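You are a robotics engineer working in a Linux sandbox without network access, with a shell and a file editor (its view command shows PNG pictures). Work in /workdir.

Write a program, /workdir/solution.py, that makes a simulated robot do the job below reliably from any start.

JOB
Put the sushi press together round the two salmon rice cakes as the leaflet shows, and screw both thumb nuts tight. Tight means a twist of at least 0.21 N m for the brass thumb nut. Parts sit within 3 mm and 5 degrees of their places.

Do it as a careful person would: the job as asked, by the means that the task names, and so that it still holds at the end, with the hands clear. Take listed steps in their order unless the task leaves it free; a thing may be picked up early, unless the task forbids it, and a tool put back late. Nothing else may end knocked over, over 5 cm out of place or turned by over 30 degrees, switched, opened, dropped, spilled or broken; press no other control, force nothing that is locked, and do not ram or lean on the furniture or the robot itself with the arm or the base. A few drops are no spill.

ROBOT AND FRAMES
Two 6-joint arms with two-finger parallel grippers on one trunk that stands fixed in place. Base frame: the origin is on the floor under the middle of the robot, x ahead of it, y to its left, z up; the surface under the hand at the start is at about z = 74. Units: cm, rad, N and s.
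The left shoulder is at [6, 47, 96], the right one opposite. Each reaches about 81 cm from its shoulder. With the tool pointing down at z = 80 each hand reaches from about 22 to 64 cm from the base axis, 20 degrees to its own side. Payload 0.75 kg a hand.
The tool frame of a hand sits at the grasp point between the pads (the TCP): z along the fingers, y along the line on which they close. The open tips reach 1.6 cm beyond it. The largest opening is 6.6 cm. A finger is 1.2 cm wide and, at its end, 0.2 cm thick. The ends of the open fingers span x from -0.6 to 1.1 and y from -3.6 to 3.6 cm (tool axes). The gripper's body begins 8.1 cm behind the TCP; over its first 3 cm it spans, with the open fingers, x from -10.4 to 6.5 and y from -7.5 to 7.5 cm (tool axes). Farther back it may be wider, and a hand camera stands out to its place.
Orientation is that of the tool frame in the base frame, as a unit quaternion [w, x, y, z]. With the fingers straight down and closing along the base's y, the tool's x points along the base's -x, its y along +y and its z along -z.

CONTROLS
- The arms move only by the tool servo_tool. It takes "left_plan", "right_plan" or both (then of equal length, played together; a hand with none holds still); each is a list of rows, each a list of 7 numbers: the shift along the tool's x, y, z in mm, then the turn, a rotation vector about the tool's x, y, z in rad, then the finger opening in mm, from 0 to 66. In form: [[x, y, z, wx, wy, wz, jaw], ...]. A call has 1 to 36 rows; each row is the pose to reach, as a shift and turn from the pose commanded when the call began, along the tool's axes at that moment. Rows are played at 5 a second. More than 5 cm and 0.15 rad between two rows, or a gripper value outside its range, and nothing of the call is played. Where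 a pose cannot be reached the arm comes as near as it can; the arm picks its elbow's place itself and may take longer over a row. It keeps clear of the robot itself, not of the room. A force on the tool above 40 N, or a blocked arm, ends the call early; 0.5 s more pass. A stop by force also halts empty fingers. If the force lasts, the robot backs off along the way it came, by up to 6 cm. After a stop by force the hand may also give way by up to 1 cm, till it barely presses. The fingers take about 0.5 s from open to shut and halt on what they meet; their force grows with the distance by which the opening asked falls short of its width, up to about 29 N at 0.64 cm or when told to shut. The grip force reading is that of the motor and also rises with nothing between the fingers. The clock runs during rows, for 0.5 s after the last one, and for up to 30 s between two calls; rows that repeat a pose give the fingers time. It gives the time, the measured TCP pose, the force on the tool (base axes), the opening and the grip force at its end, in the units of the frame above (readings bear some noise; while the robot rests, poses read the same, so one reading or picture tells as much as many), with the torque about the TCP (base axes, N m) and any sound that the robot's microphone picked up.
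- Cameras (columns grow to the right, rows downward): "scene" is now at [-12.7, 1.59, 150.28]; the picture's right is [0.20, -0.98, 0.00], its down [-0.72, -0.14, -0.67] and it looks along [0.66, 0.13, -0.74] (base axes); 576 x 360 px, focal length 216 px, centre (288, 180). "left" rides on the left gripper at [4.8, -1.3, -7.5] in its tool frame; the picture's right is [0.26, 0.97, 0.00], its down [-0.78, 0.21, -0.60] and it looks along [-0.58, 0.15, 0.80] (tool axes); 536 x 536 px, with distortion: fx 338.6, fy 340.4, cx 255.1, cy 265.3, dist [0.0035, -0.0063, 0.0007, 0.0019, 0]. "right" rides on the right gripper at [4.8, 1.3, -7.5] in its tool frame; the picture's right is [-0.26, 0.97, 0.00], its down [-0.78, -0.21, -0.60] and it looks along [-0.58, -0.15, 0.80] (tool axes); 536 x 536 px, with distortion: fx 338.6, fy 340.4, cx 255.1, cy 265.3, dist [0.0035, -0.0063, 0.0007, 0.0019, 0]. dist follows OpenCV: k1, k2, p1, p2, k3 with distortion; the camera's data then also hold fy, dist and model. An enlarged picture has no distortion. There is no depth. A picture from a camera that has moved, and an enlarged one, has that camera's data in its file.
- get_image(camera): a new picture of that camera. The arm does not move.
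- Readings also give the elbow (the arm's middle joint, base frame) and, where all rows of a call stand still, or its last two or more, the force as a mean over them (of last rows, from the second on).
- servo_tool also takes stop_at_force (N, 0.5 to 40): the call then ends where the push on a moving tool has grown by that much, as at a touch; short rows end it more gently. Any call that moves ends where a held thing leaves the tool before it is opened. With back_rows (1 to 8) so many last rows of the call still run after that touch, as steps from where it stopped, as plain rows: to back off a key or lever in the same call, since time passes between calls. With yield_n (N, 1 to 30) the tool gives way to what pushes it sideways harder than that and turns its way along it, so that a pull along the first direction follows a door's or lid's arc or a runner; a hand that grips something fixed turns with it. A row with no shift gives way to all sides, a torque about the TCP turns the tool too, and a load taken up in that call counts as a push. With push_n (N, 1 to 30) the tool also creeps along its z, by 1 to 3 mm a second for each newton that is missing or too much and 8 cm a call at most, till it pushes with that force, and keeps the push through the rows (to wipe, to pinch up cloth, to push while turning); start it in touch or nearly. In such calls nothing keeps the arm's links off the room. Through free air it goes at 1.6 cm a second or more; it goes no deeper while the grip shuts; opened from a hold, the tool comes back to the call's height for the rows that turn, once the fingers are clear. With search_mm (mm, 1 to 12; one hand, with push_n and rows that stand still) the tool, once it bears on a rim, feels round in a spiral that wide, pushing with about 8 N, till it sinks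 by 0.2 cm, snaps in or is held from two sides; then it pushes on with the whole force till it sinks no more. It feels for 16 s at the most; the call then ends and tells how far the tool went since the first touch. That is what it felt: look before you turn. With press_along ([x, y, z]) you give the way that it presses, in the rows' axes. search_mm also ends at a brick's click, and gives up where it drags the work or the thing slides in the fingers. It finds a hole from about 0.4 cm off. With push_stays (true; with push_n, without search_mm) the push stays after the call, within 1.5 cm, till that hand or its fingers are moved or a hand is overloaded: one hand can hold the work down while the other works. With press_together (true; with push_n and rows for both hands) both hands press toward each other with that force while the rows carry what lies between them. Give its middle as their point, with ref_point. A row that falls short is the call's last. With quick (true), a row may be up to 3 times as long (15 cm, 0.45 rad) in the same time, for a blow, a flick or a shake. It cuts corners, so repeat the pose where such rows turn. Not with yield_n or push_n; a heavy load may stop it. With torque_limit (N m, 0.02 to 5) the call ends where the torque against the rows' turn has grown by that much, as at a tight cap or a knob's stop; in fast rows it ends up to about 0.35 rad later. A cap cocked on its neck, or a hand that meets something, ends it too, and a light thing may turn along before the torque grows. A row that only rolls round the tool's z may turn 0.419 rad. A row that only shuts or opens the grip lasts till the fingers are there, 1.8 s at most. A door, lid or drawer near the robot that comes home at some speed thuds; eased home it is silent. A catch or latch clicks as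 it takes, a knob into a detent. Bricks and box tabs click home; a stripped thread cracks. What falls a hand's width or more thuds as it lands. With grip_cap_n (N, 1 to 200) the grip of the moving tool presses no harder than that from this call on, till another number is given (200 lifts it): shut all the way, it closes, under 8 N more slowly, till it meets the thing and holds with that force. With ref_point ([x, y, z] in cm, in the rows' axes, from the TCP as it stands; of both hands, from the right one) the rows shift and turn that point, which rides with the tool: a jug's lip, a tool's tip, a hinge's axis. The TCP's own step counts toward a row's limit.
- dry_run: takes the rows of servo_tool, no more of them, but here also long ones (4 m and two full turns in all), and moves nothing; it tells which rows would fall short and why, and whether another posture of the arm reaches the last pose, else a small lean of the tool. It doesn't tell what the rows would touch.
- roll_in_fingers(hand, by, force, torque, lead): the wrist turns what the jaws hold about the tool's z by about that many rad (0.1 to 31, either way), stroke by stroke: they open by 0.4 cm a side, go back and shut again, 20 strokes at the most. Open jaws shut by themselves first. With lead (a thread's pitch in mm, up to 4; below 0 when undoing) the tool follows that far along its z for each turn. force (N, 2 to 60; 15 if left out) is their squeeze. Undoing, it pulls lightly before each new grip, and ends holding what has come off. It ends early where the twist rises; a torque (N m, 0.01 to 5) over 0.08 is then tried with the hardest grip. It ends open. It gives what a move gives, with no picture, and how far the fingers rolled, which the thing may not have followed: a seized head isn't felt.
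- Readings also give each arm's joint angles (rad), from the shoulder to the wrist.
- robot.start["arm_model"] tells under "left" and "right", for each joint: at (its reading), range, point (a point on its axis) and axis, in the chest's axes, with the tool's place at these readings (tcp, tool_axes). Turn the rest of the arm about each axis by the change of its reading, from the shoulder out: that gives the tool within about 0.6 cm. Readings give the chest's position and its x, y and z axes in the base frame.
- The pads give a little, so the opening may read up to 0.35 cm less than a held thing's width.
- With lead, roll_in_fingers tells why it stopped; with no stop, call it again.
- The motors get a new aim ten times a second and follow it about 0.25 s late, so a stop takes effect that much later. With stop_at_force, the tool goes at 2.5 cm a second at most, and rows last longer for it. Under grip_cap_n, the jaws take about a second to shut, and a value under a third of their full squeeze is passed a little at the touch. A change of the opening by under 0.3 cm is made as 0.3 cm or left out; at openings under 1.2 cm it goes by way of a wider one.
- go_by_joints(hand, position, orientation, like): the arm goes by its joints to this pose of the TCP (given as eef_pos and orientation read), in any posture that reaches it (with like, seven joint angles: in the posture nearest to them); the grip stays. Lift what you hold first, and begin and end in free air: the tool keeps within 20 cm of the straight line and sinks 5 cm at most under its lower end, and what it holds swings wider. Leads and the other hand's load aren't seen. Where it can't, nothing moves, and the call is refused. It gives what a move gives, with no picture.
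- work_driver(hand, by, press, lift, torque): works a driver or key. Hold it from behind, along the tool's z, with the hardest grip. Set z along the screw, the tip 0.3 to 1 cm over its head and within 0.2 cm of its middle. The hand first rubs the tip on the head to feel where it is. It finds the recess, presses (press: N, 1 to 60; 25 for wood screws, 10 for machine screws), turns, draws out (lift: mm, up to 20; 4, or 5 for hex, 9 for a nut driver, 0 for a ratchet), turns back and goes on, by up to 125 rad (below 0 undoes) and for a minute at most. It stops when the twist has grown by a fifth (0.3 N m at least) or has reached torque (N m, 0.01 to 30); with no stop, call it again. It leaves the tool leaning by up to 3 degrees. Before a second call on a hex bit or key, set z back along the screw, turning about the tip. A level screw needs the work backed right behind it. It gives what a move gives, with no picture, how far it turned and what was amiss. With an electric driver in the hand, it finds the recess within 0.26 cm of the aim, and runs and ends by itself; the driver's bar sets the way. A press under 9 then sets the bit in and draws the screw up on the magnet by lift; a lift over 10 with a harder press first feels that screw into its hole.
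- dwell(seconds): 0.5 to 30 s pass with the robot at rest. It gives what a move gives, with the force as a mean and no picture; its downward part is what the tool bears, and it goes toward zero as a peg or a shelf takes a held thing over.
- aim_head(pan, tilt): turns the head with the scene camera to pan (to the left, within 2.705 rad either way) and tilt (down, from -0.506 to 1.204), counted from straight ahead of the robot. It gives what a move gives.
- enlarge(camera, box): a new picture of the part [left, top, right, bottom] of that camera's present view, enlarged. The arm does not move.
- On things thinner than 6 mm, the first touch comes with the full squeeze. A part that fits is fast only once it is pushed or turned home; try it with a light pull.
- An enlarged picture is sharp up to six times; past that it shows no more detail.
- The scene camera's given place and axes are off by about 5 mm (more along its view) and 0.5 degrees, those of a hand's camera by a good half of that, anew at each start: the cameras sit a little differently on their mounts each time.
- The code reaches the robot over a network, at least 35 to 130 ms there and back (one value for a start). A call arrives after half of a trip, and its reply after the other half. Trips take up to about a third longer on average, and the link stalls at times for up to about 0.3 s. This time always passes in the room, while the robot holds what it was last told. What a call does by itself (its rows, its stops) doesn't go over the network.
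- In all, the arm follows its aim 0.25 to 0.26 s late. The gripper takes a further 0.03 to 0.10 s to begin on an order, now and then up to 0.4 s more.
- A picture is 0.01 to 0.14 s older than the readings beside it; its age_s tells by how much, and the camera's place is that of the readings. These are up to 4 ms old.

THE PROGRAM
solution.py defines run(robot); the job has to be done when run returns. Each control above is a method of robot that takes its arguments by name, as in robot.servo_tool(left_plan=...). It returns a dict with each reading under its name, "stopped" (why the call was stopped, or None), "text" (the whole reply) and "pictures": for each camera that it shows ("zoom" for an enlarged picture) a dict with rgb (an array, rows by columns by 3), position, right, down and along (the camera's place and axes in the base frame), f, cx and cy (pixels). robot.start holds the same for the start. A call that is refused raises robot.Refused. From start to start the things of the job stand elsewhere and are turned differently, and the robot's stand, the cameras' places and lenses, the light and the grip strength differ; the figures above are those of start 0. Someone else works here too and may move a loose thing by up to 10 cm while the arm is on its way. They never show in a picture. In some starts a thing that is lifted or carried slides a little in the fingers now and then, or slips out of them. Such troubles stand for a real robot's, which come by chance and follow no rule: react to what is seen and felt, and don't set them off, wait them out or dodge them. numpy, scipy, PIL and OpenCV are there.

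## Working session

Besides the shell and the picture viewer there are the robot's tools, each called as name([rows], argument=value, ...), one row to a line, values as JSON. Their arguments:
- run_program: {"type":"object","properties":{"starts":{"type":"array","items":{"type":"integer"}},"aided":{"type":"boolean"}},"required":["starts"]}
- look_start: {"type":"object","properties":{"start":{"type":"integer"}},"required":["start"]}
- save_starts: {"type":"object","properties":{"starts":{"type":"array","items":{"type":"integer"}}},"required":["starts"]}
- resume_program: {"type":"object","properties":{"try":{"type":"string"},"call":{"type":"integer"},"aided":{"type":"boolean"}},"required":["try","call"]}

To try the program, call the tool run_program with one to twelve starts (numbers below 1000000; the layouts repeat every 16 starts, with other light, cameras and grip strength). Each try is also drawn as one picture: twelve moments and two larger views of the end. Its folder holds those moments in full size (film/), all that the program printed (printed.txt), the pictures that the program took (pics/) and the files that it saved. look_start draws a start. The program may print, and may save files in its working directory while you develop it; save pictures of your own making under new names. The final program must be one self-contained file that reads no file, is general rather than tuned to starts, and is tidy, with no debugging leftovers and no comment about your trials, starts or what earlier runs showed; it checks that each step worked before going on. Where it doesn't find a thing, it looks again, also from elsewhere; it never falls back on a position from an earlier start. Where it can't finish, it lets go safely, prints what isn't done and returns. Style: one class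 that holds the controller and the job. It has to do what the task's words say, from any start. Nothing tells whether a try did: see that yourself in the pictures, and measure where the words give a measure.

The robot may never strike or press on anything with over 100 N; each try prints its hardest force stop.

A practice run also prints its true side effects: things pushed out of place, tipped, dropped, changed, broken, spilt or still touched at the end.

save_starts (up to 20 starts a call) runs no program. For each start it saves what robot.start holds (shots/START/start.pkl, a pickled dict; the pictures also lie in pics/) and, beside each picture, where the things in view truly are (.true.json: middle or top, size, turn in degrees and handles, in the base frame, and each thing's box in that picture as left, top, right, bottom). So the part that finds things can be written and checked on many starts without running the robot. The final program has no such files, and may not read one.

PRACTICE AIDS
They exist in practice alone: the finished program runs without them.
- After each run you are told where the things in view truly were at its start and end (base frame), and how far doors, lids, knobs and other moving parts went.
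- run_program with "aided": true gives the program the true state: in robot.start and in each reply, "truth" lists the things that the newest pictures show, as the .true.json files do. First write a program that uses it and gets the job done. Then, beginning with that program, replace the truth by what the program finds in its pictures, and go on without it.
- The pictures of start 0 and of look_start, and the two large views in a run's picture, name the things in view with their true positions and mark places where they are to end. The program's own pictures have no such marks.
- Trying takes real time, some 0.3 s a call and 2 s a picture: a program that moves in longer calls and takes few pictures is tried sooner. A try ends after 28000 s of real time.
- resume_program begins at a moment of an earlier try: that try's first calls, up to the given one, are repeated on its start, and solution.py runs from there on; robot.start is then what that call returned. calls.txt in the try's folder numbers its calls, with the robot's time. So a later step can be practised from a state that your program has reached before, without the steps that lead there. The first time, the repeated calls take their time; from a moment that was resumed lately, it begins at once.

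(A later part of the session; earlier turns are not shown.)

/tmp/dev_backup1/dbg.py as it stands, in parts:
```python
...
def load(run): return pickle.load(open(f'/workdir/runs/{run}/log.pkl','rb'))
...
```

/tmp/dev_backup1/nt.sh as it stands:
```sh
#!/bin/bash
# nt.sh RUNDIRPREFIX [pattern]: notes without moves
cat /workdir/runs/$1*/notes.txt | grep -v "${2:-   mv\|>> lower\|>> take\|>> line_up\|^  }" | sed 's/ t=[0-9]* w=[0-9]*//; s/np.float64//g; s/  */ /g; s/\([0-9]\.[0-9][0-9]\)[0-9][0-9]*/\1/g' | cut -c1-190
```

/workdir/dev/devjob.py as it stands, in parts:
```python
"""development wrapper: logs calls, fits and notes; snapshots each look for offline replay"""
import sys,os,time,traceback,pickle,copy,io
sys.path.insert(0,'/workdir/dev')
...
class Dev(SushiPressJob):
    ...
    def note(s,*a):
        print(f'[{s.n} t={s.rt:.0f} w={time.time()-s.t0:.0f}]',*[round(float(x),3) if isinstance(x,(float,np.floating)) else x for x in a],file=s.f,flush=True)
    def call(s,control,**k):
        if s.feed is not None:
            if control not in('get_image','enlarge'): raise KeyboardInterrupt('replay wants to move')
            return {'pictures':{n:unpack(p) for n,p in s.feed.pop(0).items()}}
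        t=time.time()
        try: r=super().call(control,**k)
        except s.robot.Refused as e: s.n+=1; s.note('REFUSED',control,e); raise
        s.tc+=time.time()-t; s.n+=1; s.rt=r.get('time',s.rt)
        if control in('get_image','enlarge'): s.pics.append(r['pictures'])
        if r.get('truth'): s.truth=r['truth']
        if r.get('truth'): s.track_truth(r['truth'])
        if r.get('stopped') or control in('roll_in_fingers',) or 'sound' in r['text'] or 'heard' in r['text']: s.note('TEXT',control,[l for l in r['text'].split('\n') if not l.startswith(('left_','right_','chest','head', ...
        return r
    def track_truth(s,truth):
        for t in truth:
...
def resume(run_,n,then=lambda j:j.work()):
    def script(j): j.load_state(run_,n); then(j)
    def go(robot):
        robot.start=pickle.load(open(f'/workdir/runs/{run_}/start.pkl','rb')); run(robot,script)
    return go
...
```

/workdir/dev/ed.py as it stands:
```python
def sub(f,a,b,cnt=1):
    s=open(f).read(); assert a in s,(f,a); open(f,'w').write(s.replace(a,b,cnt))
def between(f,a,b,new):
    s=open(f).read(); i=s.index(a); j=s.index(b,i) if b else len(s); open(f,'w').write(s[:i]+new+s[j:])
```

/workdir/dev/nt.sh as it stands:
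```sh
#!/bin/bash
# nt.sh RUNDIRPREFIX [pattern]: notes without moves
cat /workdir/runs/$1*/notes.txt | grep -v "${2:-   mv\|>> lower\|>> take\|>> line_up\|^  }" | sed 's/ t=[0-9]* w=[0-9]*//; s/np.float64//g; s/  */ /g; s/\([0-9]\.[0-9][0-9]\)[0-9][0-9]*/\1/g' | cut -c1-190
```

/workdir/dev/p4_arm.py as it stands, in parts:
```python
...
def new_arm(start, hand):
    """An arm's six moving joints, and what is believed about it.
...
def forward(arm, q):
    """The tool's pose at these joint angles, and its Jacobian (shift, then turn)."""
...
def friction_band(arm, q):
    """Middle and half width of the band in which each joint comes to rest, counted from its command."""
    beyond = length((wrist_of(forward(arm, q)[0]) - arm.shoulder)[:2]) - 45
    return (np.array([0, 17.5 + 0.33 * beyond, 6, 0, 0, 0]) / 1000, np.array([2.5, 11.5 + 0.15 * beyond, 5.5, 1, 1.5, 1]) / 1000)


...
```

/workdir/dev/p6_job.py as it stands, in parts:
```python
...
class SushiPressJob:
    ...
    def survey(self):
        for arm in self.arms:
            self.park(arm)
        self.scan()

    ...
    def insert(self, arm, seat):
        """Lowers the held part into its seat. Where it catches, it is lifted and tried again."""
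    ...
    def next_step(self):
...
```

run_program(starts=[1,2,3,4], aided=true)

```text
start 1: the program ran to its end; ended at 1346 s after 1176 calls; force stops 0; side effects: none; picture: runs/025_start1/film.png
truly, at the start (base frame, cm): sushi press base middle [58.4, 5.4, 80.3], turned -86.0 degrees; long slotted board middle [35.8, 29.8, 76.4], turned -53.0 degrees; salmon rice cake middle [41.2, -14.0, 76.4], turned -84.0 degrees; pressing block middle [54.6, -14.6, 75.8], turned -97.0 degrees; long slotted board middle [46.6, 31.5, 76.4], turned -73.0 degrees; salmon rice cake middle [41.5, -22.0, 76.4], turned -91.0 degrees; pressing block middle [55.5, -25.1, 75.8], turned -72.0 degrees; short slotted board middle [57.9, 40.9, 76.1], turned -25.0 degrees; short slotted board middle [58.2, 33.6, 76.1], turned 4.0 degrees; short slotted board middle [57.2, 29.3, 76.1], turned 3.0 degrees; clamp bar middle [42.1, 4.7, 74.8], turned -68.0 degrees; brass thumb nut middle [65.8, -16.2, 74.8], turned 96.0 degrees; brass thumb nut middle [70.0, -26.0, 74.8], turned 69.0 degrees; blue oblong platter middle [41.3, -18.0, 74.4], turned -88.0 degrees
truly, at the end (base frame, cm): sushi press base middle [33.7, 7.2, 80.3], turned -77.0 degrees; long slotted board middle [30.6, 6.5, 78.2], turned -76.0 degrees; pressing block middle [34.4, 4.1, 81.4], turned -76.0 degrees; long slotted board middle [36.8, 8.0, 78.2], turned -76.0 degrees; salmon rice cake middle [34.2, 4.3, 78.0], turned -76.0 degrees; pressing block middle [32.9, 10.3, 81.4], turned 14.0 degrees; short slotted board middle [33.7, 7.2, 78.5], turned 14.0 degrees; short slotted board middle [32.2, 13.5, 78.5], turned 13.0 degrees; short slotted board middle [35.2, 1.0, 78.5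], turned 14.0 degrees; clamp bar middle [33.7, 7.1, 84.0], turned -76.0 degrees; brass thumb nut middle [36.5, 28.1, 74.8], turned 172.0 degrees; brass thumb nut middle [70.0, -26.0, 74.8], turned 69.0 degrees
Trouble: the nut does not go in.
Trouble: the nut does not go in.
Trouble: the nut does not go in.
Trouble: the nut does not go in.

start 2: the program ran to its end; ended at 981 s after 833 calls; force stops 0; side effects: none; picture: runs/025_start2/film.png
truly, at the start (base frame, cm): sushi press base middle [57.9, 5.5, 80.3], turned -77.0 degrees; long slotted board middle [44.5, 28.2, 76.4], turned -88.0 degrees; salmon rice cake middle [42.2, -16.6, 76.4], turned -104.0 degrees; pressing block middle [54.9, -13.8, 75.8], turned -94.0 degrees; long slotted board middle [49.3, 33.2, 76.4], turned -88.0 degrees; salmon rice cake middle [39.8, -24.2, 76.4], turned -111.0 degrees; pressing block middle [55.9, -24.4, 75.8], turned -93.0 degrees; short slotted board middle [64.6, 41.6, 76.1], turned -5.0 degrees; short slotted board middle [63.9, 36.4, 76.1], turned 2.0 degrees; short slotted board middle [65.6, 23.0, 76.1], turned -2.0 degrees; clamp bar middle [42.4, 3.4, 74.8], turned -99.0 degrees; brass thumb nut middle [62.9, -16.2, 74.8], turned 104.0 degrees; brass thumb nut middle [62.6, -27.5, 74.8], turned 107.0 degrees; blue oblong platter middle [41.0, -20.4, 74.4], turned -108.0 degrees
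truly, at the end (base frame, cm): sushi press base middle [32.5, 12.1, 80.3], turned -97.0 degrees; long slotted board middle [29.3, 12.5, 78.2], turned -97.0 degrees; pressing block middle [32.8, 15.4, 81.4], turned -97.0 degrees; long slotted board middle [35.7, 11.8, 78.2], turned -97.0 degrees; pressing block middle [32.1, 9.0, 81.4], turned -97.0 degrees; short slotted board middle [32.5, 12.1, 78.5], turned -7.0 degrees; short slotted board middle [33.2, 18.5, 78.5], turned -7.0 degrees; short slotted board middle [31.7, 5.8, 78.5], turned -7.0 degrees; clamp bar middle [32.5, 12.2, 84.0], turned -96.0 degrees; brass thumb nut middle [39.6, 27.6, 74.8], turned 145.0 degrees; brass thumb nut middle [62.6, -27.5, 74.8], turned 107.0 degrees; blue oblong platter middle [41.0, -20.4, 74.4], turned -108.0 degrees
Trouble: the nut is not in the fingers as it was.
EXC StopIteration()

start 3: the program ran to its end; ended at 275 s after 191 calls; force stops 0; side effects: none; picture: runs/025_start3/film.png
truly, at the start (base frame, cm): sushi press base middle [57.3, 5.0, 80.3], turned -90.0 degrees; long slotted board middle [39.6, 26.5, 76.4], turned -83.0 degrees; salmon rice cake middle [38.2, -19.2, 76.4], turned -57.0 degrees; pressing block middle [55.0, -15.8, 75.8], turned -74.0 degrees; long slotted board middle [48.7, 34.0, 76.4], turned -108.0 degrees; salmon rice cake middle [42.1, -26.2, 76.4], turned -64.0 degrees; pressing block middle [54.6, -28.2, 75.8], turned -68.0 degrees; short slotted board middle [64.4, 42.3, 76.1], turned 20.0 degrees; short slotted board middle [67.4, 31.2, 76.1], turned 6.0 degrees; short slotted board middle [54.1, 21.4, 76.1], turned 5.0 degrees; clamp bar middle [43.6, 2.1, 74.8], turned -71.0 degrees;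 brass thumb nut middle [62.9, -17.9, 74.8], turned 113.0 degrees; brass thumb nut middle [64.4, -23.2, 74.8], turned 85.0 degrees; blue oblong platter middle [40.1, -22.7, 74.4], turned -61.0 degrees
truly, at the end (base frame, cm): sushi press base middle [32.2, 2.1, 80.3], turned -88.0 degrees; long slotted board middle [29.0, 2.0, 78.2], turned -88.0 degrees; salmon rice cake middle [38.2, -19.2, 76.4], turned -57.0 degrees; pressing block middle [55.0, -15.8, 75.8], turned -74.0 degrees; long slotted board middle [46.7, 34.2, 74.6], turned -99.0 degrees; salmon rice cake middle [42.1, -26.2, 76.4], turned -64.0 degrees; pressing block middle [54.6, -28.2, 75.8], turned -68.0 degrees; short slotted board middle [64.4, 42.3, 76.1], turned 20.0 degrees; short slotted board middle [67.4, 31.2, 76.1], turned 6.0 degrees; short slotted board middle [54.1, 21.4, 76.1], turned 5.0 degrees; clamp bar middle [55.3, 52.7, 74.8], turned 0.0 degrees; brass thumb nut middle [62.9, -17.9, 74.8], turned 113.0 degrees; brass thumb nut middle [64.4, -23.2, 74.8], turned 85.0 degrees; blue oblong platter middle [40.1, -22.7, 74.4], turned -61.0 degrees
Trouble: the grip on the long board failed.
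Trouble: no way to fit the long board.
Trouble: no way to fit the long board.
Trouble: no way to fit the long board.

start 4: the program ran to its end; ended at 1455 s after 1305 calls; force stops 0; side effects: none; picture: runs/025_start4/film.png
truly, at the start (base frame, cm): sushi press base middle [56.0, 5.7, 80.3], turned -74.0 degrees; long slotted board middle [43.8, 34.4, 76.4], turned -78.0 degrees; salmon rice cake middle [46.5, -18.9, 76.4], turned -82.0 degrees; pressing block middle [55.9, -14.7, 75.8], turned -104.0 degrees; long slotted board middle [50.6, 31.2, 76.4], turned -86.0 degrees; salmon rice cake middle [47.1, -26.9, 76.4], turned -89.0 degrees; pressing block middle [57.9, -27.0, 75.8], turned -115.0 degrees; short slotted board middle [61.7, 38.1, 76.1], turned -15.0 degrees; short slotted board middle [65.1, 31.9, 76.1], turned 19.0 degrees; short slotted board middle [61.3, 24.6, 76.1], turned 14.0 degrees; clamp bar middle [40.2, 8.6, 74.8], turned -81.0 degrees; brass thumb nut middle [64.4, -13.8, 74.8], turned 68.0 degrees; brass thumb nut middle [64.6, -22.3, 74.8], turned 76.0 degrees; blue oblong platter middle [46.8, -22.9, 74.4], turned -86.0 degrees; leaflet middle [78.5, -4.5, 87.3], turned -90.0 degrees
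truly, at the end (base frame, cm): sushi press base middle [30.3, 9.5, 80.3], turned -92.0 degrees; long slotted board middle [27.1, 9.7, 78.2], turned -92.0 degrees; salmon rice cake middle [30.1, 6.1, 78.0], turned -92.0 degrees; pressing block middle [30.6, 12.8, 81.4], turned -92.0 degrees; long slotted board middle [33.6, 9.4, 78.2], turned -92.0 degrees; pressing block middle [30.2, 6.4, 81.4], turned -92.0 degrees; short slotted board middle [30.4, 9.5, 78.5], turned -2.0 degrees; short slotted board middle [30.1, 3.1, 78.5], turned -2.0 degrees; short slotted board middle [30.6, 15.9, 78.5], turned -2.0 degrees; clamp bar middle [30.3, 9.5, 84.0], turned -92.0 degrees; brass thumb nut middle [64.4, -13.8, 74.8], turned 68.0 degrees; brass thumb nut middle [39.6, 24.0, 74.8], turned 82.0 degrees; blue oblong platter middle [46.8, -22.9, 74.4], turned -86.0 degrees
Trouble: the short board does not go in.
Trouble: the nut does not go in.
Trouble: the nut does not go in.
Trouble: the nut does not go in.
```

```bash
cd /workdir; for d in runs/025*; do echo $d; tail -1 $d/notes.txt; grep "TROUBLE\|TILTED\|TEXT\|EXC\|REFUSED" $d/notes.txt | cut -c1-250; done
```

```text
runs/025_start1
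[1176 t=1346 w=887] end
[728 t=924 w=557] TROUBLE the nut does not go in
[866 t=1048 w=655] TROUBLE the nut does not go in
[1010 t=1178 w=767] TROUBLE the nut does not go in
[1148 t=1303 w=866] TROUBLE the nut does not go in
runs/025_start2
[833 t=981 w=641] end
[801 t=939 w=609] TROUBLE the nut is not in the fingers as it was
[833 t=981 w=641] EXC Traceback (most recent call last):
runs/025_start3
[191 t=275 w=124] end
[145 t=224 w=99] TILTED long slotted board [49.6, 33.8, 76.4] -108.0 24
[146 t=225 w=100] TILTED long slotted board [46.5, 34.4, 74.6] -99.0 90
[159 t=238 w=104] TROUBLE the grip on the long board failed
[171 t=255 w=113] TROUBLE no way to fit the long board
[179 t=262 w=117] TROUBLE no way to fit the long board
[187 t=268 w=122] TROUBLE no way to fit the long board
runs/025_start4
[1305 t=1455 w=1006] end
[461 t=567 w=340] TROUBLE the short board does not go in
[900 t=1099 w=697] TROUBLE the nut does not go in
[1072 t=1244 w=822] TROUBLE the nut does not go in
[1275 t=1410 w=977] TROUBLE the nut does not go in
```

```bash
cd /workdir/dev; ./nt.sh 025_start1 | awk -F'[][]' '$2>=640 && $2<=730' | cut -c1-170; echo; sed -n '/^\[138 /,/^\[159 /p' ../runs/025_start3/notes.txt | sed 's/ t=[0-9]* w=[0-9]*//; s/  */ /g' | cut -c1-170
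```

```text
[644] look l hand [ 0.04 -0.03 -0.01] [ 0.3 0. -0.2] part [0.01 0.01 0.01] [-0.1 0.1 -0. ] 0.83 42 obs [-0.13 0. 0.03] [ 0.2 -0.2 -0.1] 
[649] look l hand [-0.01 -0.01 -0. ] [ 0. 0.1 -0. ] part [-0. 0.01 -0.01] [-0. -0. 0.] 0.89 44 obs [ 0.02 -0. 0.02] [-0.1 -0.1 0.1] 
[656] look l hand [0. 0. 0.] [0. 0. 0.] part [ 0.01 -0.01 -0.01] [-0.1 -0.1 -0. ] 0.84 44 obs [0.02 0. 0.04] [-0. -0. -0.] 
[656] sink 0.25 left -0.10 off 0.13 [0. 0.6]
[660] look l hand [ 0.02 -0.01 0. ] [ 0. -0. 0.] part [ 0. -0. 0.01] [-0.1 -0. 0. ] 0.91 47 obs [ 0. -0. 0.] [-0. -0. 0.] 
[667] look l hand [0. 0.02 0.01] [0. 0. 0.] part [-0. -0. 0.] [-0. -0. -0.] 0.84 45 obs [ 0.01 -0. 0.01] [-0. 0. -0.] 
[667] sink 0.25 left 0.00 off 0.04 [0. 0.6]
[671] look l hand [-0.01 -0.02 -0.01] [ 0. 0. -0.] part [-0.01 0.01 0.01] [-0. -0. -0.] 0.87 45 obs [ 0. -0. 0.] [-0. -0. 0.] 
[679] look l hand [ 0.01 0.04 -0. ] [0. 0. 0.] part [ 0.01 -0.01 -0.01] [-0. 0. -0.] 0.84 45 obs [-0. 0. 0.01] [ 0. 0. -0.] 
[679] sink 0.25 left -0.04 off 0.09 [0. 0.6]
[683] look l hand [-0. -0.03 -0. ] [-0. 0. 0.] part [ 0.01 -0.01 0.01] [-0.1 -0. 0. ] 0.84 45 obs [ 0.01 -0.01 -0. ] [-0.1 -0. -0. ] 
[690] look l hand [ 0.02 0.02 -0.01] [ 0. -0. 0.] part [ 0. 0. -0.01] [0. 0. 0.] 0.91 43 obs [0. 0. 0.01] [ 0. 0. -0.] 
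[690] sink 0.25 left 0.05 off 0.06 [0. 0.6]
[694] look l hand [-0. -0.04 0.01] [-0.1 0. -0. ] part [0. 0. 0.01] [-0. 0. -0.] 0.96 47 obs [ 0.01 -0. -0. ] [-0. -0. 0.] 
[702] look l hand [0. 0.03 0. ] [ 0. 0. -0.] part [ 0. -0. -0.02] [-0. -0. -0.] 0.84 45 obs [-0. 0. 0.01] [0. 0.1 0. ] 
[702] sink 0.25 left -0.03 off 0.07 [0. 0.6]
[707] look l hand [-0.01 -0.01 -0.02] [ 0. -0. -0.] part [ 0.01 -0.02 0.01] [-0. -0. -0.] 0.91 44 obs [0. 0. 0.] [-0. 0. 0.] 
[715] look l hand [0. 0.03 0.01] [0. 0. 0.] part [ 0. -0.01 0. ] [ 0. 0. -0.] 0.88 43 obs [0. 0. 0.01] [ 0. 0. -0.] 
[715] sink 0.25 left -0.10 off 0.12 [0. 0.6]
[719] look l hand [-0.01 -0.04 0. ] [-0. 0. -0.] part [ 0. -0. 0.01] [ 0. 0. -0.] 0.88 42 obs [ 0.02 0.01 -0.01] [ 0. -0.1 -0.1] 
[727] look l hand [0.02 0.04 0. ] [0. 0. 0.] part [ 0.1 -0.07 -0.09] [-1. -0.9 0. ] 0.71 42 obs [-0.01 0. 0. ] [0. 0. 0.] nu0.7
[727] sink 0.25 left 0.00 off 0.17 [0. 0.6]
[728] TROUBLE the nut does not go in
[728] >> free_hand right
```

```bash
cd /workdir/dev; awk -F'[][ ]' '$2>=128 && $2<=160' ../runs/025_start3/notes.txt | sed 's/ t=[0-9]* w=[0-9]*//; s/  */ /g' | cut -c1-170; echo; ./nt.sh 025_start2 | awk -F'[][]' '$2>=760' | cut -c1-170; tail -22 ../runs/025_start2/notes.txt | grep -A1 File | tail -8;  ./nt.sh 025_start4 | awk -F'[][]' '$2>=340 && $2<=520' | grep -v look| cut -c1-170
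```

```text
[131] look l hand [ 0.09 0.06 -0.02] [ 0.1 -0.2 0.1] part [0. 0.03 0. ] [0.1 0.2 0.2] 0.93 222 obs [ 0. -0.02 -0.02] [-0. 0.1 0. ] 
[131] seated [-0. 0.04 0. 0.11 0.19 0.22] 0.928
[132] mv l 34 want [-3.3 50.28 20.06] err [-2.02 -0.62 0.78] [ 0.6 -0. 3.1] F [ 3. -0. 1.]
[134] mv r 31 want [-13.23 -39.07 4.71] err [-0.1 0.03 0.13] [-0.1 -0.5 0.1] F [ 2. -0. 2.]
[139] scan 15 []
[139] way long board ('left', np.float64(0.9142963994104936), np.float64(1.5217224251948532e-32))
[139] >> fit_part long board
[139] >> take left long board 
[140] mv l 28 want [ 24.55 -18.66 -16.85] err [-1.22 0.75 -0.01] [0.5 1. 2.9] F [ 0. -0. 3.]
[141] look l hand [ 0.02 0.18 -0.06] [ 0.1 -0.1 0.1] 
[142] mv l 4 want [ 1.65 0.44 -4.93] err [-0.92 0.83 0.28] [0.4 0.6 3.3] F [-1. 0. 2.]
[143] look l hand [-0.06 -0.04 0. ] [-0. -0.1 -0. ] 
[145] TILTED long slotted board [49.6, 33.8, 76.4] -108.0 24
[145] mv l 6 want [ 0.93 -0.81 -3.73] err [0.44 0.45 2.43] [-0.9 -3.6 2.9] F [ 3. -1. 24.]
[146] TILTED long slotted board [46.5, 34.4, 74.6] -99.0 90
[146] mv l 3 want [-0.44 -0.45 -2.13] err [-1.18 0.74 -1.22] [0.9 3. 1.2] F [-4. 2. 23.]
[147] mv l 2 want [ 1.18 -0.74 0.62] err [ 0.13 -0.47 1. ] [-0.4 -1.5 -1. ] F [ 1. -1. -2.]
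[148] mv l 1 want [-0.13 0.47 -0.4 ] err [0.54 0.56 0.66] [-0.3 -1.2 3.2] F [-2. 1. -1.]
[149] mv l 2 want [-0.54 -0.56 -0.66] err [ 0.24 -0.01 0.62] [-0.3 -0.7 0.8] F [-4. 2. 1.]
[150] mv l 1 want [-0.24 0.01 -0.62] err [-0.61 0.21 -0.52] [0.3 1. 0.1] F [-1. -0. 2.]
[151] mv l 1 want [ 0.61 -0.21 0. ] err [-0.26 0.06 -0.16] [ 0.2 -0.1 -0.3] F [-2. 1. 1.]
[152] mv l 1 want [ 0.26 -0.06 0.09] err [ 0.01 0.47 -0.19] [ 0. -0.1 0.3] F [-5. 1. 2.]
[152] >> lower left 
[153] mv l 1 want [-0.01 -0.47 0. ] err [0.2 0.15 0.05] [0. 0. 2.7] F [-0. -0. 1.]
[154] mv l 1 want [-0.2 -0.15 0. ] err [-1.41 0.29 0.01] [0.2 0.7 0.5] F [ 5. -2. -1.]
[155] mv l 2 want [ 1.41 -0.29 0. ] err [0.14 0.55 0.85] [-0.3 -0.7 0.3] F [-3. 0. 1.]
[156] mv l 1 want [-0.14 -0.55 -0.82] err [0. 0.27 0.02] [ 0.2 -0.1 2.4] F [-4. 2. 2.]
[157] mv l 1 want [-0. -0.27 -0.02] err [ 0.16 -0.06 -0.01] [ 0.2 -0. 0.3] F [-4. 2. 1.]
[158] grip left 0.0
[159] grip left 0.0
[159] TROUBLE the grip on the long board failed
[159] >> free_hand left
[160] grip left 0.0

[769] look l hand [ 0.12 0.01 -0.03] [ 0. -0.2 -0.1] part [-0.02 0.01 -0. ] [ 0.1 0. -0. ] 0.59 41 obs [ 0. -0. -0.01] [-0. -0. -0.] ba0.3 ba0.5 bl0.2 lo0.4 sh0.7 sh0.3 n
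[774] look l hand [-0.31 0.04 -0.02] [-0.1 0.3 -0.1] part [ 0.03 -0.02 -0.05] [ 0.4 0.3 -0. ] 0.75 44 obs [-0.01 0.01 0.01] [ 0. -0.1 -0. ] ba0.6
[774] sink 0.25 left -0.10 off 0.21 [0.6 0.01]
[785] look l hand [ 0.22 -0. -0.06] [-0.1 -0.3 -0.2] part [-0.03 0.01 -0.04] [ 0.2 0.2 -0. ] 0.6 42 obs [-0. 0.01 0.01] [ 0. -0. -0.] ba0.4 ba0.5 lo0.6 sh0.5 nu0.6
[795] look l hand [ 0.11 0.04 -0.09] [-0. -0.1 -0.3] part [-0.03 0.02 -0.02] [ 0.1 0.1 -0. ] 0.54 41 obs [-0.01 -0.01 -0. ] [-0. 0. 0.] ba0.6 bl0.4 nu0.5
[801] look l hand [ 0.08 0. -0.08] [ 0.1 -0.1 -0.2] part [-0.01 0. -0.01] [ 0.1 0.1 -0. ] 0.49 39 obs [0.01 0. 0. ] [-0. -0. -0.] ba0.4 ba0.5 bl0.7 lo0.5 sh0.7 sh0.6 nu0.
[801] TROUBLE the nut is not in the fingers as it was
[801] >> free_hand right
[807] >> free_hand left
[808] grip left 2.72
[811] look l hand [0. 0. 0.] [-0. -0. -0.] part [ 0.17 0.02 -0.52] [ 3.6 4.8 -0.2] 0.9 20 ba0.0
[833] scan 13 ba0.46 ca0.00 ca0.00 bl0.05 bl0.29 lo0.00 lo0.03 sh0.05 sh0.00 sh0.00 [('base', []), ('nut', [])]
[833] EXC Traceback (most recent call last):
[833] end
  File "/workdir/dev/p6_job.py", line 573, in work
    self.next_step()
--
  File "/workdir/dev/p6_job.py", line 539, in next_step
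    slide = best_slide(self.arms, self.base, seats, self.loose())
--
  File "/workdir/dev/p6_job.py", line 192, in base
    return next(thing for thing in self.things if thing.name == "base")
[344] scan 14 ca0.70 ca0.79 [('leaflet', [0.35, 0.37, 0.4, 0.32])]
[344] way short board ('left', (3.03), (0.44))
[344] >> fit_part short board
[353] grip left 1.1
[354] grip left 1.1
[373] sink 3.74 left -0.06 off 0.14 [0.11 0. ]
[386] sink 3.74 left 0.05 off 0.06 [0.13 0.01]
[400] sink 3.74 left -0.05 off 0.18 [0.11 0. ]
[413] sink 3.74 left -0.08 off 0.11 [0.12 0. ]
[430] sink 3.74 left -0.11 off 0.20 [0.11 0. ]
[447] sink 3.74 left 0.05 off 0.11 [0.08 0. ]
[460] sink 3.74 left -0.15 off 0.34 [0.11 0. ]
[461] TROUBLE the short board does not go in
[461] >> free_hand right
[467] >> free_hand left
[468] grip left 1.06
[492] scan 14 ca0.76 [('leaflet', [0.35, 0.37, 0.4, 0.25])]
[492] way short board ('left', (1.48), (1.52e-32))
[492] >> fit_part short board
[501] grip left 1.06
[502] grip left 1.06
```

```bash
cd /workdir/dev; awk -F'[][ ]' '$2>=112 && $2<=133' ../runs/025_start3/notes.txt | sed 's/ t=[0-9]* w=[0-9]*//; s/  */ /g' | cut -c1-170; python3 - <<'EOF'
import pickle,numpy as np
np.set_printoptions(linewidth=200,precision=2,suppress=True)
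for s in pickle.load(open('../runs/025_start3/steps.pkl','rb')):
    if 100<=s[0]<=146 and s[1]=='left': print(s[0],s[2],'q',s[6],'lag',(s[7]*1000).round(0))
EOF
sed -n 130,136p ../runs/025_start3/calls.txt
```

```text
[112] mv l 2 want [-0.68 0.84 -0.1 ] err [-0.12 -0.13 -0.77] [0.2 0. 2.1] F [ 3. -6. -2.]
[113] mv l 1 want [0.12 0.13 0.27] err [0.53 0.3 0.03] [0. 0.3 1.2] F [ 3. -7. -3.]
[114] mv l 1 want [-0.53 -0.3 0. ] err [0.05 0.04 0.04] [0. 0.3 0.1] F [ 2. -3. -2.]
[117] look l hand [ 0. -0.02 -0.03] [-0. -0. -0.] part [ 0. -0.02 -0. ] [0. 0. 0.] 0.97 276 obs [ 0.03 -0.01 0.01] [-0.1 0. 0. ] 
[117] >> lower left 
[118] mv l 1 want [-0.05 0.01 -0.3 ] err [ 0.05 0.12 -0.6 ] [ 0.4 -0.2 1. ] F [ 1. -1. 10.]
[119] mv l 1 want [-0.05 -0.12 -0.19] err [ 0.1 0.05 -0. ] [0.3 0.1 1. ] F [-2. 5. 16.]
[122] look l hand [-0.07 -0.04 -0. ] [-0.1 0.1 0. ] part [-0. 0. 0.03] [ 0.2 -0.1 -0.5] 0.94 144 obs [0. 0. 0.01] [ 0. -0. -0.1] 
[122] sink 0.0 left -0.004 off 0.105 []
[124] mv l 3 want [ 0.23 -0.3 1.26] err [ 0.4 -0.23 -0.05] [0.5 0.6 2.9] F [ 1. -2. -2.]
[125] mv l 2 want [-0.4 0.23 0.65] err [ 0.34 -0.07 -0.39] [0.5 0.6 2.8] F [ 3. -6. -2.]
[126] mv l 3 want [-0.34 0.07 1.39] err [ 0.17 0.25 -0.64] [1.6 1.2 3. ] F [ 1. -1. -2.]
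[127] mv l 4 want [-0.17 -0.25 2.64] err [ 0.36 0.11 -0.61] [1.4 0.9 2.7] F [-0. -2. -2.]
[131] look l hand [ 0.09 0.06 -0.02] [ 0.1 -0.2 0.1] part [0. 0.03 0. ] [0.1 0.2 0.2] 0.93 222 obs [ 0. -0.02 -0.02] [-0. 0.1 0. ] 
[131] seated [-0. 0.04 0. 0.11 0.19 0.22] 0.928
[132] mv l 34 want [-3.3 50.28 20.06] err [-2.02 -0.62 0.78] [ 0.6 -0. 3.1] F [ 3. -0. 1.]
100 2 q [ 1.06  0.74  1.32  0.02  1.16 -0.46] lag [-17.  44. -46.  12.  44.  42.]
101 1 q [ 1.07  0.74  1.33  0.02  1.14 -0.47] lag [-15.  47. -42.   9.  40.  40.]
102 1 q [ 1.05  0.75  1.28  0.02  1.13 -0.43] lag [-11.  33. -31.   1.  36.  37.]
103 2 q [ 1.07  0.75  1.31  0.02  1.18 -0.46] lag [-14.  49. -48.   6.  34.  40.]
104 1 q [ 1.07  0.75  1.33  0.02  1.15 -0.46] lag [-16.  58. -45.  10.  41.  40.]
105 1 q [ 1.07  0.75  1.28  0.01  1.14 -0.46] lag [-14.  65. -34.   4.  40.  40.]
106 2 q [ 1.06  0.73  1.32  0.02  1.18 -0.45] lag [ -6.  61. -38.   1.  28.  44.]
110 1 q [ 1.06  0.75  1.33  0.02  1.15 -0.46] lag [-11.  24. -31.   5.  29.  48.]
111 1 q [ 1.06  0.76  1.28  0.02  1.15 -0.47] lag [-15.  43. -32.   6.  40.  40.]
112 2 q [ 1.07  0.75  1.32  0.02  1.14 -0.42] lag [-11.  60. -36.   4.  30.  40.]
113 1 q [ 1.05  0.75  1.32  0.02  1.14 -0.46] lag [-11.  61. -39.   4.  36.  45.]
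114 1 q [ 1.07  0.74  1.32  0.02  1.14 -0.46] lag [-14.  62. -43.  10.  42.  41.]
118 1 q [ 1.07  0.76  1.33  0.01  1.12 -0.44] lag [-14.  19. -41.   3.  34.  21.]
119 1 q [ 1.07  0.76  1.33  0.02  1.12 -0.45] lag [-13.  10. -48.  -1.  42.  35.]
124 3 q [ 1.06  0.78  1.28  0.02  1.16 -0.41] lag [ -9.  54. -30.   7.  31.  44.]
125 2 q [ 1.06  0.77  1.29  0.02  1.16 -0.41] lag [-12.  56. -30.   9.  23.  42.]
126 3 q [ 1.06  0.76  1.29  0.02  1.2  -0.4 ] lag [-12.  62. -32.  10.  35.  45.]
127 4 q [ 1.06  0.73  1.27  0.02  1.24 -0.41] lag [-13.  65. -37.   7.  31.  40.]
132 34 q [-0.24 -0.54  2.18  0.    1.57 -0.16] lag [ 20. -58.  29.  -8.  49.  70.]
140 28 q [0.29 0.45 1.62 0.01 1.15 1.63] lag [ -9. -25.  51.  -4.  -0.  44.]
142 4 q [0.26 0.54 1.65 0.01 1.03 1.6 ] lag [ -8. -25.  55.  -7.   1.  53.]
145 6 q [0.26 0.56 1.66 0.01 0.92 1.59] lag [-15. -70.  42.  -8. -31.  45.]
146 3 q [0.26 0.65 1.63 0.01 0.98 1.56] lag [-23. -50.  57.  -8. -11.  58.]
130 192.4 s enlarge
131 192.7 s enlarge
132 200.6 s servo_tool
133 202.0 s servo_tool
134 208.9 s servo_tool
135 210.4 s servo_tool
136 210.5 s enlarge
```

```bash
cd /workdir/dev; python3 - <<'EOF'
import pickle,numpy as np
np.set_printoptions(linewidth=200,precision=2,suppress=True)
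for s in pickle.load(open('../runs/025_start3/steps.pkl','rb')):
    if s[0]<=99 and s[1]=='left': print(s[0],s[2],'q',s[6],'lag',(s[7]*1000).round(0),s[4][:3].round(1))
EOF
sed -n 1,100p ../runs/025_start3/calls.txt | awk '{printf "%s:%s:%s ", $1,$2,substr($4,1,3)}'
```

```text
11 31 q [ 0.8   0.64  1.38  0.16  0.85 -0.53] lag [ 0.  4.  7. -3. -1.  3.] [ 16.1 -46.3 -17.7]
13 4 q [ 0.8   0.8   1.25  0.18  0.89 -0.52] lag [  2.   3.  23.  -1.  -8. -11.] [ 1.2 -1.1 -4.8]
16 5 q [ 0.8   0.9   1.17  0.18  0.87 -0.51] lag [-5.  8.  9.  0.  8. -5.] [ 0.5 -1.1 -3.1]
17 1 q [ 0.81  0.91  1.17  0.18  0.87 -0.51] lag [-4.  8. 13.  2. 10. -3.] [-0.  -0.2 -0.3]
18 1 q [ 0.81  0.92  1.16  0.18  0.87 -0.51] lag [ 2. 12.  4.  2. 12.  1.] [ 0.1  0.  -0.1]
21 3 q [ 0.81  0.9   1.16  0.17  0.89 -0.51] lag [ 1. 40.  5.  1. -5. -5.] [0.  0.  1.5]
23 49 q [-0.13  0.62  1.66  0.07  0.64 -0.16] lag [-0.  8.  2. -0.  4. -2.] [12.1 50.3  1.4]
25 1 q [-0.13  0.63  1.66  0.07  0.63 -0.16] lag [-2.  8.  2. -1.  5. -1.] [ 0.1 -0.1 -0.3]
26 1 q [-0.13  0.63  1.66  0.07  0.61 -0.16] lag [ 0.  6.  8. -0.  1.  2.] [ 0.1  0.  -0.3]
27 1 q [-0.13  0.64  1.66  0.07  0.61 -0.17] lag [ 1.  6.  8.  1.  2. -1.] [-0.   0.  -0.3]
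28 1 q [-0.13  0.65  1.66  0.07  0.6  -0.16] lag [ 3.  7.  2.  1.  2. -3.] [-0.   0.  -0.3]
29 1 q [-0.13  0.66  1.66  0.07  0.59 -0.16] lag [ 3.  7.  2.  1.  2. -3.] [ 0.   0.1 -0.3]
30 1 q [-0.13  0.66  1.66  0.07  0.59 -0.16] lag [ 4.  7.  1. -0.  3.  3.] [-0.   0.  -0.3]
31 1 q [-0.13  0.67  1.66  0.08  0.58 -0.17] lag [3. 2. 3. 1. 2. 0.] [ 0.1  0.  -0.3]
32 1 q [-0.13  0.67  1.66  0.08  0.58 -0.17] lag [ 0. -4.  8.  3.  3. -4.] [-0.1 -0.  -0.3]
33 1 q [-0.13  0.67  1.66  0.08  0.58 -0.17] lag [ -2. -10.   6.   4.   6.  -6.] [-0.1 -0.  -0.3]
35 2 q [-0.13  0.66  1.66  0.08  0.58 -0.17] lag [-3. 33.  3.  3. -5. -4.] [ 0.1 -0.2  0.7]
36 2 q [-0.13  0.65  1.66  0.07  0.6  -0.16] lag [ 1. 32. 12. -2. -2.  1.] [0.1 0.1 0.8]
37 3 q [-0.13  0.63  1.66  0.07  0.63 -0.16] lag [ 2. 33. 12. -3.  2.  4.] [ 0.1 -0.   1.1]
38 4 q [-0.13  0.58  1.66  0.07  0.67 -0.16] lag [ 3. 33. 13.  3. -0. -5.] [0.1 0.1 2.1]
39 22 q [-0.26 -0.48  2.15  0.    1.52 -0.24] lag [ 1.  8.  4.  2. -6. -4.] [-29.8   0.1  22.2]
45 26 q [ 0.59  0.55  1.42 -0.16  0.86  0.43] lag [-1.  6.  1. -0.  2. -1.] [ 26.7 -34.9 -13.8]
47 4 q [ 0.57  0.71  1.27 -0.15  0.86  0.41] lag [ 2.  9. 10. -0.  5. -2.] [ 3.3 -0.9 -3.8]
55 5 q [ 0.56  0.81  1.21 -0.15  0.81  0.42] lag [-1.  8. 12. 10.  3. -8.] [ 1.1 -0.6 -3.5]
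62 28 q [ 1.    0.38  2.03 -0.56  0.57  1.25] lag [-15.  34.  -2.  -3.   3.   8.] [-25.5  -2.7   0.1]
63 1 q [ 1.01  0.38  2.04 -0.56  0.57  1.26] lag [-21.  33.   4.  -7.   5.  26.] [-0.5 -0.4  0.2]
64 1 q [ 1.01  0.38  2.04 -0.55  0.57  1.24] lag [-25.  20.  19.  -2.   6.  32.] [-0.1 -0.4  0.1]
66 6 q [ 1.08  0.2   2.04 -0.44  0.78  1.21] lag [  7.  45. -25.   6.  46.  52.] [-2.6  0.7  6.5]
69 26 q [-0.23 -0.54  2.17 -0.01  1.57 -0.15] lag [ 29. -55.  27. -16.  43.  81.] [-2.6 37.8 15.3]
77 26 q [ 0.5   0.28  1.89  0.01  1.05 -0.88] lag [ -1. -14.  22.  -2.  11.  57.] [ 15.5 -24.  -16.8]
79 4 q [ 0.53  0.41  1.89  0.02  0.91 -0.85] lag [ -2. -11.  32.  -6.   9.  60.] [ 1.  -1.9 -5.2]
82 6 q [ 0.52  0.49  1.91  0.02  0.83 -0.86] lag [  3. -10.  25.  -4.  10.  61.] [ 0.6 -0.3 -3.6]
83 1 q [ 0.52  0.5   1.89  0.02  0.82 -0.92] lag [ 3. -8. 37. -5.  9. 59.] [ 0.8 -0.4  0. ]
84 1 q [ 0.52  0.51  1.89  0.02  0.81 -0.88] lag [ -0. -10.  42.  -2.   3.  47.] [ 0.4 -0.3  0. ]
85 1 q [ 0.52  0.51  1.88  0.02  0.82 -0.9 ] lag [ -1. -10.  38.  -4.   4.  62.] [-0.  -0.1  0. ]
86 1 q [ 0.52  0.51  1.91  0.02  0.8  -0.92] lag [  1. -13.  29.  -2.   1.  58.] [-0.  -0.  -0.3]
87 2 q [ 0.52  0.52  1.89  0.02  0.8  -0.86] lag [  2. -10.  41.  -3.  -0.  52.] [ 1.  -0.5  0.4]
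88 1 q [ 0.52  0.51  1.88  0.02  0.81 -0.9 ] lag [ 2. 15. 37. -8.  3. 63.] [ 0.4 -0.3  0.3]
89 1 q [ 0.52  0.51  1.9   0.03  0.81 -0.93] lag [ 2. -2. 23. -1.  2. 52.] [-0.3  0.1 -0.4]
90 1 q [ 0.52  0.51  1.9   0.02  0.81 -0.86] lag [  3. -12.  43.  -2.   4.  53.] [ 0.8 -0.4  0. ]
91 1 q [ 0.52  0.52  1.88  0.02  0.81 -0.9 ] lag [  3. -10.  39.  -7.   6.  66.] [ 0.6 -0.4  0. ]
94 3 q [ 0.52  0.47  1.88  0.02  0.85 -0.85] lag [ 3. 14. 24. -2.  5. 50.] [0.  0.  1.5]
95 31 q [ 1.06  0.74  1.26  0.02  1.23 -0.41] lag [-14.  36. -50.   7.  45.  36.] [-10.7 -24.7   3. ]
1:2.1:go_ 2:3.9:go_ 3:5.2:aim 4:5.3:get 5:5.5:get 6:5.7:get 7:5.9:enl 8:6.1:enl 9:6.3:enl 10:6.5:enl 11:22.4:ser 12:22.6:get 13:24.2:ser 14:24.3:get 15:26.1:ser 16:27.8:ser 17:28.6:ser 18:29.5:ser 19:31.2:ser 20:32.6:ser 21:33.9:ser 22:41.9:ser 23:45.1:ser 24:45.3:get 25:46.2:ser 26:47.1:ser 27:48.0:ser 28:48.8:ser 29:49.7:ser 30:50.5:ser 31:51.4:ser 32:52.3:ser 33:53.1:ser 34:54.8:ser 35:55.9:ser 36:57.0:ser 37:58.2:ser 38:59.7:ser 39:64.7:ser 40:66.2:ser 41:66.4:enl 42:66.5:enl 43:66.7:enl 44:66.9:enl 45:73.6:ser 46:73.8:get 47:75.4:ser 48:75.5:get 49:77.3:ser 50:84.2:ser 51:84.4:get 52:86.0:ser 53:86.1:get 54:87.9:ser 55:89.6:ser 56:91.3:ser 57:93.0:ser 58:93.8:ser 59:94.7:ser 60:95.6:ser 61:97.2:ser 62:103.5:ser 63:104.4:ser 64:105.3:ser 65:106.8:ser 66:108.7:ser 67:110.3:ser 68:112.2:ser 69:118.1:ser 70:119.8:ser 71:126.3:ser 72:127.9:ser 73:128.1:enl 74:128.2:enl 75:128.4:enl 76:128.6:enl 77:135.2:ser 78:135.4:get 79:137.0:ser 80:137.1:get 81:138.9:ser 82:140.7:ser 83:141.8:ser 84:142.6:ser 85:143.5:ser 86:144.4:ser 87:145.5:ser 88:146.3:ser 89:147.2:ser 90:148.1:ser 91:149.0:ser 92:150.6:ser 93:152.1:ser 94:153.3:ser 95:160.3:ser 96:167.3:ser 97:167.5:get 98:167.7:enl 99:167.9:enl 100:169.2:ser 
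```

```bash
cd /workdir/dev; python3 - <<'EOF'
from ed import *
between('devjob.py',"        if r.get('stopped') or control","        return r\n    def track_truth","""        text=' | '.join(l for l in r['text'].split('\\n') if not l.startswith(('left_','right_','chest','head','time','truth')))
        key=re.sub(r'[-0-9.]+','#',text)
        if control not in('get_image','enlarge') and (key not in s.odd or r.get('stopped') or 'sound' in text or 'heard' in text or 'command' in text): s.odd.add(key); s.note('TEXT',control,text[:600])
""")
sub('devjob.py','import sys,os,','import re,sys,os,')
EOF
cat > ../solution.py <<'EOF'
import sys; sys.path.insert(0,'/workdir/dev')
import devjob
def go(j):
    j.next_step(); j.survey()
def run(robot): devjob.resume('025_start3',44,go)(robot)
EOF
```

```text
(no output)
```

resume_program(try="025_start3", call=44)

```text
start 3: the program ran to its end; ended at 127 s after 30 calls; force stops 0; side effects: none; picture: runs/026_start3/film.png
truly, at the start (base frame, cm): sushi press base middle [57.3, 5.0, 80.3], turned -90.0 degrees; long slotted board middle [39.6, 26.5, 76.4], turned -83.0 degrees; salmon rice cake middle [38.2, -19.2, 76.4], turned -57.0 degrees; pressing block middle [55.0, -15.8, 75.8], turned -74.0 degrees; long slotted board middle [48.7, 34.0, 76.4], turned -108.0 degrees; salmon rice cake middle [42.1, -26.2, 76.4], turned -64.0 degrees; pressing block middle [54.6, -28.2, 75.8], turned -68.0 degrees; short slotted board middle [64.4, 42.3, 76.1], turned 20.0 degrees; short slotted board middle [67.4, 31.2, 76.1], turned 6.0 degrees; short slotted board middle [54.1, 21.4, 76.1], turned 5.0 degrees; clamp bar middle [43.6, 2.1, 74.8], turned -71.0 degrees; brass thumb nut middle [62.9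, -17.9, 74.8], turned 113.0 degrees; brass thumb nut middle [64.4, -23.2, 74.8], turned 85.0 degrees; blue oblong platter middle [40.1, -22.7, 74.4], turned -61.0 degrees
truly, at the end (base frame, cm): sushi press base middle [32.1, 2.1, 80.3], turned -89.0 degrees; long slotted board middle [39.6, 26.5, 76.4], turned -83.0 degrees; salmon rice cake middle [38.2, -19.2, 76.4], turned -57.0 degrees; pressing block middle [55.0, -15.8, 75.8], turned -74.0 degrees; long slotted board middle [48.7, 34.0, 76.4], turned -108.0 degrees; salmon rice cake middle [42.1, -26.2, 76.4], turned -64.0 degrees; pressing block middle [54.6, -28.2, 75.8], turned -68.0 degrees; short slotted board middle [64.4, 42.3, 76.1], turned 20.0 degrees; short slotted board middle [67.4, 31.2, 76.1], turned 6.0 degrees; short slotted board middle [54.1, 21.4, 76.1], turned 5.0 degrees; clamp bar middle [55.3, 52.7, 74.8], turned 0.0 degrees; brass thumb nut middle [62.9, -17.9, 74.8], turned 113.0 degrees; brass thumb nut middle [64.4, -23.2, 74.8], turned 85.0 degrees; blue oblong platter middle [40.1, -22.7, 74.4], turned -61.0 degrees
```

```bash
cd /workdir/dev; sed 's/ t=[0-9]* w=[0-9]*//; s/  */ /g' ../runs/026*/notes.txt | cut -c1-700
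```

```text
[44] >> slide_base 
[45] TEXT servo_tool left joints allow a turn about the tool's z of: [3.491, -2.618]
[45] mv l 26 want [ 26.67 -34.86 -13.84] err [-0.14 -0.05 -0.08] [-0. 0.2 0.1] F [ 1. -1. 1.]
[46] look l hand [-0.04 0.16 -0.11] [-0. -0.1 0. ] le0.7
[47] mv l 4 want [ 3.33 -0.91 -3.83] err [ 0.03 0.08 -0.19] [0.1 0.3 0.1] F [-5. 3. 0.]
[48] look l hand [-0.03 0.01 0. ] [ 0. 0. -0.1] le0.5
[50] TEXT servo_tool right joints allow a turn about the tool's z of: [2.269, -3.665]
[50] mv r 31 want [ 25.56 44.02 -13.97] err [-0.16 -0.07 0.08] [-0.2 0.3 -0.2] F [0. 1. 2.]
[51] look r hand [ 0.03 -0.7 -0.34] [-1.1 -0.8 0.8] 
[52] mv r 4 want [ 3.47 1.61 -3.41] err [-0.11 -0.14 -0.31] [-0.1 0.5 -0.1] F [-6. -6. 0.]
[53] look r hand [0.05 0.04 0.08] [0. 0.2 0.1] 
[55] mv l 5 want [ 1.12 -0.56 -3.47] err [-0.12 0.01 -0.1 ] [-0.1 0.3 -0.1] F [-4. 2. 1.]
[56] grip left 1.65
[57] mv r 5 want [ 1.84 0.47 -3.34] err [ 0.02 -0.23 -0.08] [-0.4 0.3 0.1] F [-4. -4. 1.]
[58] mv r 1 want [-0.02 0.23 0. ] err [0.08 0.03 0.06] [-0.1 -0.3 -0.1] F [-2. -2. 2.]
[59] grip right 1.65
[60] TEXT servo_tool left joints allow a turn about the tool's z of: [4.189, -1.745] | right joints allow a turn about the tool's z of: [1.571, -4.538]
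[60] mv l 28 want [-25.5 -2.72 0.07] err [ 0.44 0.4 -0.15] [ 0. -0. 0.8] F [ 4. -2. -4.]
[60] mv r 28 want [-25.35 -2.59 0.02] err [ 0.04 -0.05 -0.18] [-0. 0.4 -0.5] F [ 3. 3. -4.]
[61] mv l 1 want [-0.44 -0.4 0.15] err [ 0.14 0.35 -0.15] [0.3 0.3 0.9] F [ 2. 2. -7.]
[61] mv r 1 want [-0.04 0.05 0.18] err [-0.22 -0.1 -0.16] [-0.1 0.2 -0.3] F [ 1. 3. -4.]
[62] mv l 1 want [-0.14 -0.35 0.15] err [-0.02 0.29 -0.17] [0.3 0.3 0.9] F [ 2. 1. -6.]
[62] mv r 1 want [0.22 0.1 0.16] err [-0.19 -0.15 -0.15] [-0.3 0.2 -0.2] F [-1. -2. -4.]
[63] TEXT servo_tool left hand out of reach, approached as far as the arm can: row 1 (row 1: the arm can't take that pose from this posture; short by 0.0 cm and 0.052 rad) | left joints allow a turn about the tool's z of: [4.189, -1.745]
[64] mv l 6 want [-2.61 0.63 6.46] err [-0.29 0.03 -0.28] [2.2 1.5 2.7] F [ 0. -1. -3.]
[66] mv r 6 want [-3.25 -0.87 6.14] err [-0.08 0.08 -0.1 ] [ 0.1 -0.1 0. ] F [ 1. 4. -2.]
[67] mv l 26 want [-2.66 37.89 15.3 ] err [-1.46 -0.94 1.33] [1.4 0.6 2.9] F [3. 1. 0.]
[69] mv r 29 want [ -2.02 -41.77 15.17] err [-0.02 -0.02 0.2 ] [-0.1 -0.7 0.1] F [ 4. -1. 1.]
[74] scan 15 []
[74] end
```

```bash
cd /workdir/dev; cat > t_lag.py <<'EOF'
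import pickle,sys,glob
from devjob import *
for d in sorted(glob.glob('/workdir/runs/'+sys.argv[1]+'*')):
    st=pickle.load(open(d+'/start.pkl','rb')); arms={h:new_arm(st,h) for h in HANDS}
    S=pickle.load(open(d+'/steps.pkl','rb'))
    for h in HANDS:
        L=[];T=[];M=[]
        for s in S:
            if s[1]!=h: continue
            a=arms[h]; J=forward(a,s[6])[1]*np.array([.01]*3+[1]*3)[:,None]
            L.append(s[7]);T.append(J.T@s[8]);M.append(friction_band(a,s[6])[0])
        L,T,M=map(np.array,(L,T,M))
        out=[]
        for j in range(6):
            A=np.c_[T[:,j],np.ones(len(T)),M[:,j]-M[:,j].mean()]; c=np.linalg.lstsq(A,L[:,j],rcond=None)[0]
            out.append(f'K{1/c[0]:.0f} b{c[1]*1e3:.0f}/{M[:,j].mean()*1e3:.0f} m{c[2]:.1f} sd{np.std(A@c-L[:,j])*1e3:.1f}')
        print(d[-10:],h[0],len(L),' | '.join(out))
        print('      lag 10/90',np.percentile(L-M,10,axis=0).__mul__(1e3).round(0),np.percentile(L-M,90,axis=0).__mul__(1e3).round(0))
print(arms['left'].limits.T)
EOF
python3 t_lag.py 025; python3 t_lag.py 024
```

```text
025_start1 l 467 K307 b-0/0 m0.0 sd3.1 | K135 b13/16 m0.7 sd8.6 | K164 b4/6 m-0.0 sd4.8 | K471 b0/0 m0.0 sd3.4 | K323 b2/0 m0.0 sd4.9 | K108 b-1/0 m0.0 sd4.5
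      lag 10/90 [ -4. -14. -10.  -4.  -4.  -6.] [ 4. 16.  9.  4.  9.  5.]
025_start1 r 141 K5868 b-0/0 m0.0 sd2.2 | K120 b15/19 m1.1 sd11.0 | K240 b6/6 m0.0 sd4.5 | K226 b0/0 m0.0 sd4.4 | K433 b3/0 m0.0 sd4.8 | K71 b0/0 m0.0 sd5.0
      lag 10/90 [ -3. -14.  -8.  -5.  -4.  -6.] [ 2. 19.  7.  6. 10.  5.]
025_start2 l 289 K166 b-0/0 m0.0 sd3.5 | K139 b11/17 m0.4 sd9.0 | K199 b8/6 m0.0 sd5.0 | K103 b0/0 m0.0 sd3.9 | K608 b1/0 m0.0 sd4.8 | K18 b-1/0 m0.0 sd4.8
      lag 10/90 [ -5. -16.  -6.  -6.  -5.  -7.] [ 5. 19. 14.  5.  7.  4.]
025_start2 r 144 K1397 b-0/0 m0.0 sd2.7 | K114 b16/19 m0.6 sd12.5 | K215 b6/6 m0.0 sd6.3 | K76 b-1/0 m0.0 sd4.6 | K5966 b3/0 m0.0 sd5.3 | K-53 b1/0 m0.0 sd4.9
      lag 10/90 [ -3. -15. -10.  -7.  -3.  -5.] [ 3. 21. 10.  5.  9.  7.]
025_start3 l 79 K98 b-5/0 m0.0 sd8.9 | K155 b11/17 m7.1 sd23.3 | K138 b13/6 m0.0 sd34.7 | K209 b-1/0 m0.0 sd5.8 | K-128 b10/0 m0.0 sd18.7 | K12 b32/0 m0.0 sd24.8
      lag 10/90 [-15. -43. -46.  -8. -13.  -4.] [ 3. 37. 60.  7. 41. 59.]
025_start3 r 13 K-537 b-0/0 m0.0 sd1.9 | K208 b20/17 m-0.1 sd15.7 | K246 b9/6 m-0.0 sd3.5 | K-314 b-0/0 m0.0 sd4.0 | K1528 b0/0 m0.0 sd3.6 | K14 b3/0 m0.0 sd3.4
      lag 10/90 [ -2. -17.  -4.  -4.  -4.  -2.] [ 3. 24. 12.  4.  5.  9.]
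025_start4 l 558 K258 b1/0 m0.0 sd3.4 | K137 b13/17 m0.7 sd10.1 | K216 b6/6 m0.0 sd5.4 | K97 b-0/0 m0.0 sd4.0 | K758 b2/0 m0.0 sd5.0 | K230 b0/0 m0.0 sd5.0
      lag 10/90 [ -4. -15.  -8.  -6.  -4.  -6.] [ 5. 19. 10.  4.  9.  6.]
025_start4 r 144 K621 b0/0 m0.0 sd3.4 | K134 b16/18 m0.9 sd10.6 | K224 b5/6 m0.0 sd7.0 | K190 b-0/0 m0.0 sd4.3 | K745 b3/0 m0.0 sd5.5 | K31 b1/0 m0.0 sd5.1
      lag 10/90 [ -4. -15. -11.  -5.  -4.  -5.] [ 5. 19. 10.  5. 10.  7.]
[[-3.05 -1.82  0.03 -3.05 -1.83 -3.05]
 [ 3.05  1.22  3.11  3.05  2.2   3.05]]
024_start0 l 1332 K420 b0/0 m0.0 sd2.8 | K213 b20/20 m0.7 sd12.3 | K260 b7/6 m0.0 sd5.1 | K253 b0/0 m0.0 sd3.0 | K715 b2/0 m0.0 sd5.3 | K33 b-0/0 m0.0 sd4.2
      lag 10/90 [ -4. -22. -10.  -4.  -4.  -6.] [ 4. 20. 10.  4.  9.  5.]
024_start0 r 111 K425 b1/0 m0.0 sd2.3 | K104 b11/15 m0.9 sd8.5 | K176 b6/6 m0.0 sd4.4 | K346 b-0/0 m0.0 sd4.5 | K944 b2/0 m0.0 sd4.3 | K25 b1/0 m0.0 sd4.9
      lag 10/90 [ -2. -14.  -8.  -6.  -3.  -5.] [ 3. 16. 10.  5.  8.  6.]
[[-3.05 -1.82  0.03 -3.05 -1.83 -3.05]
 [ 3.05  1.22  3.11  3.05  2.2   3.05]]
```

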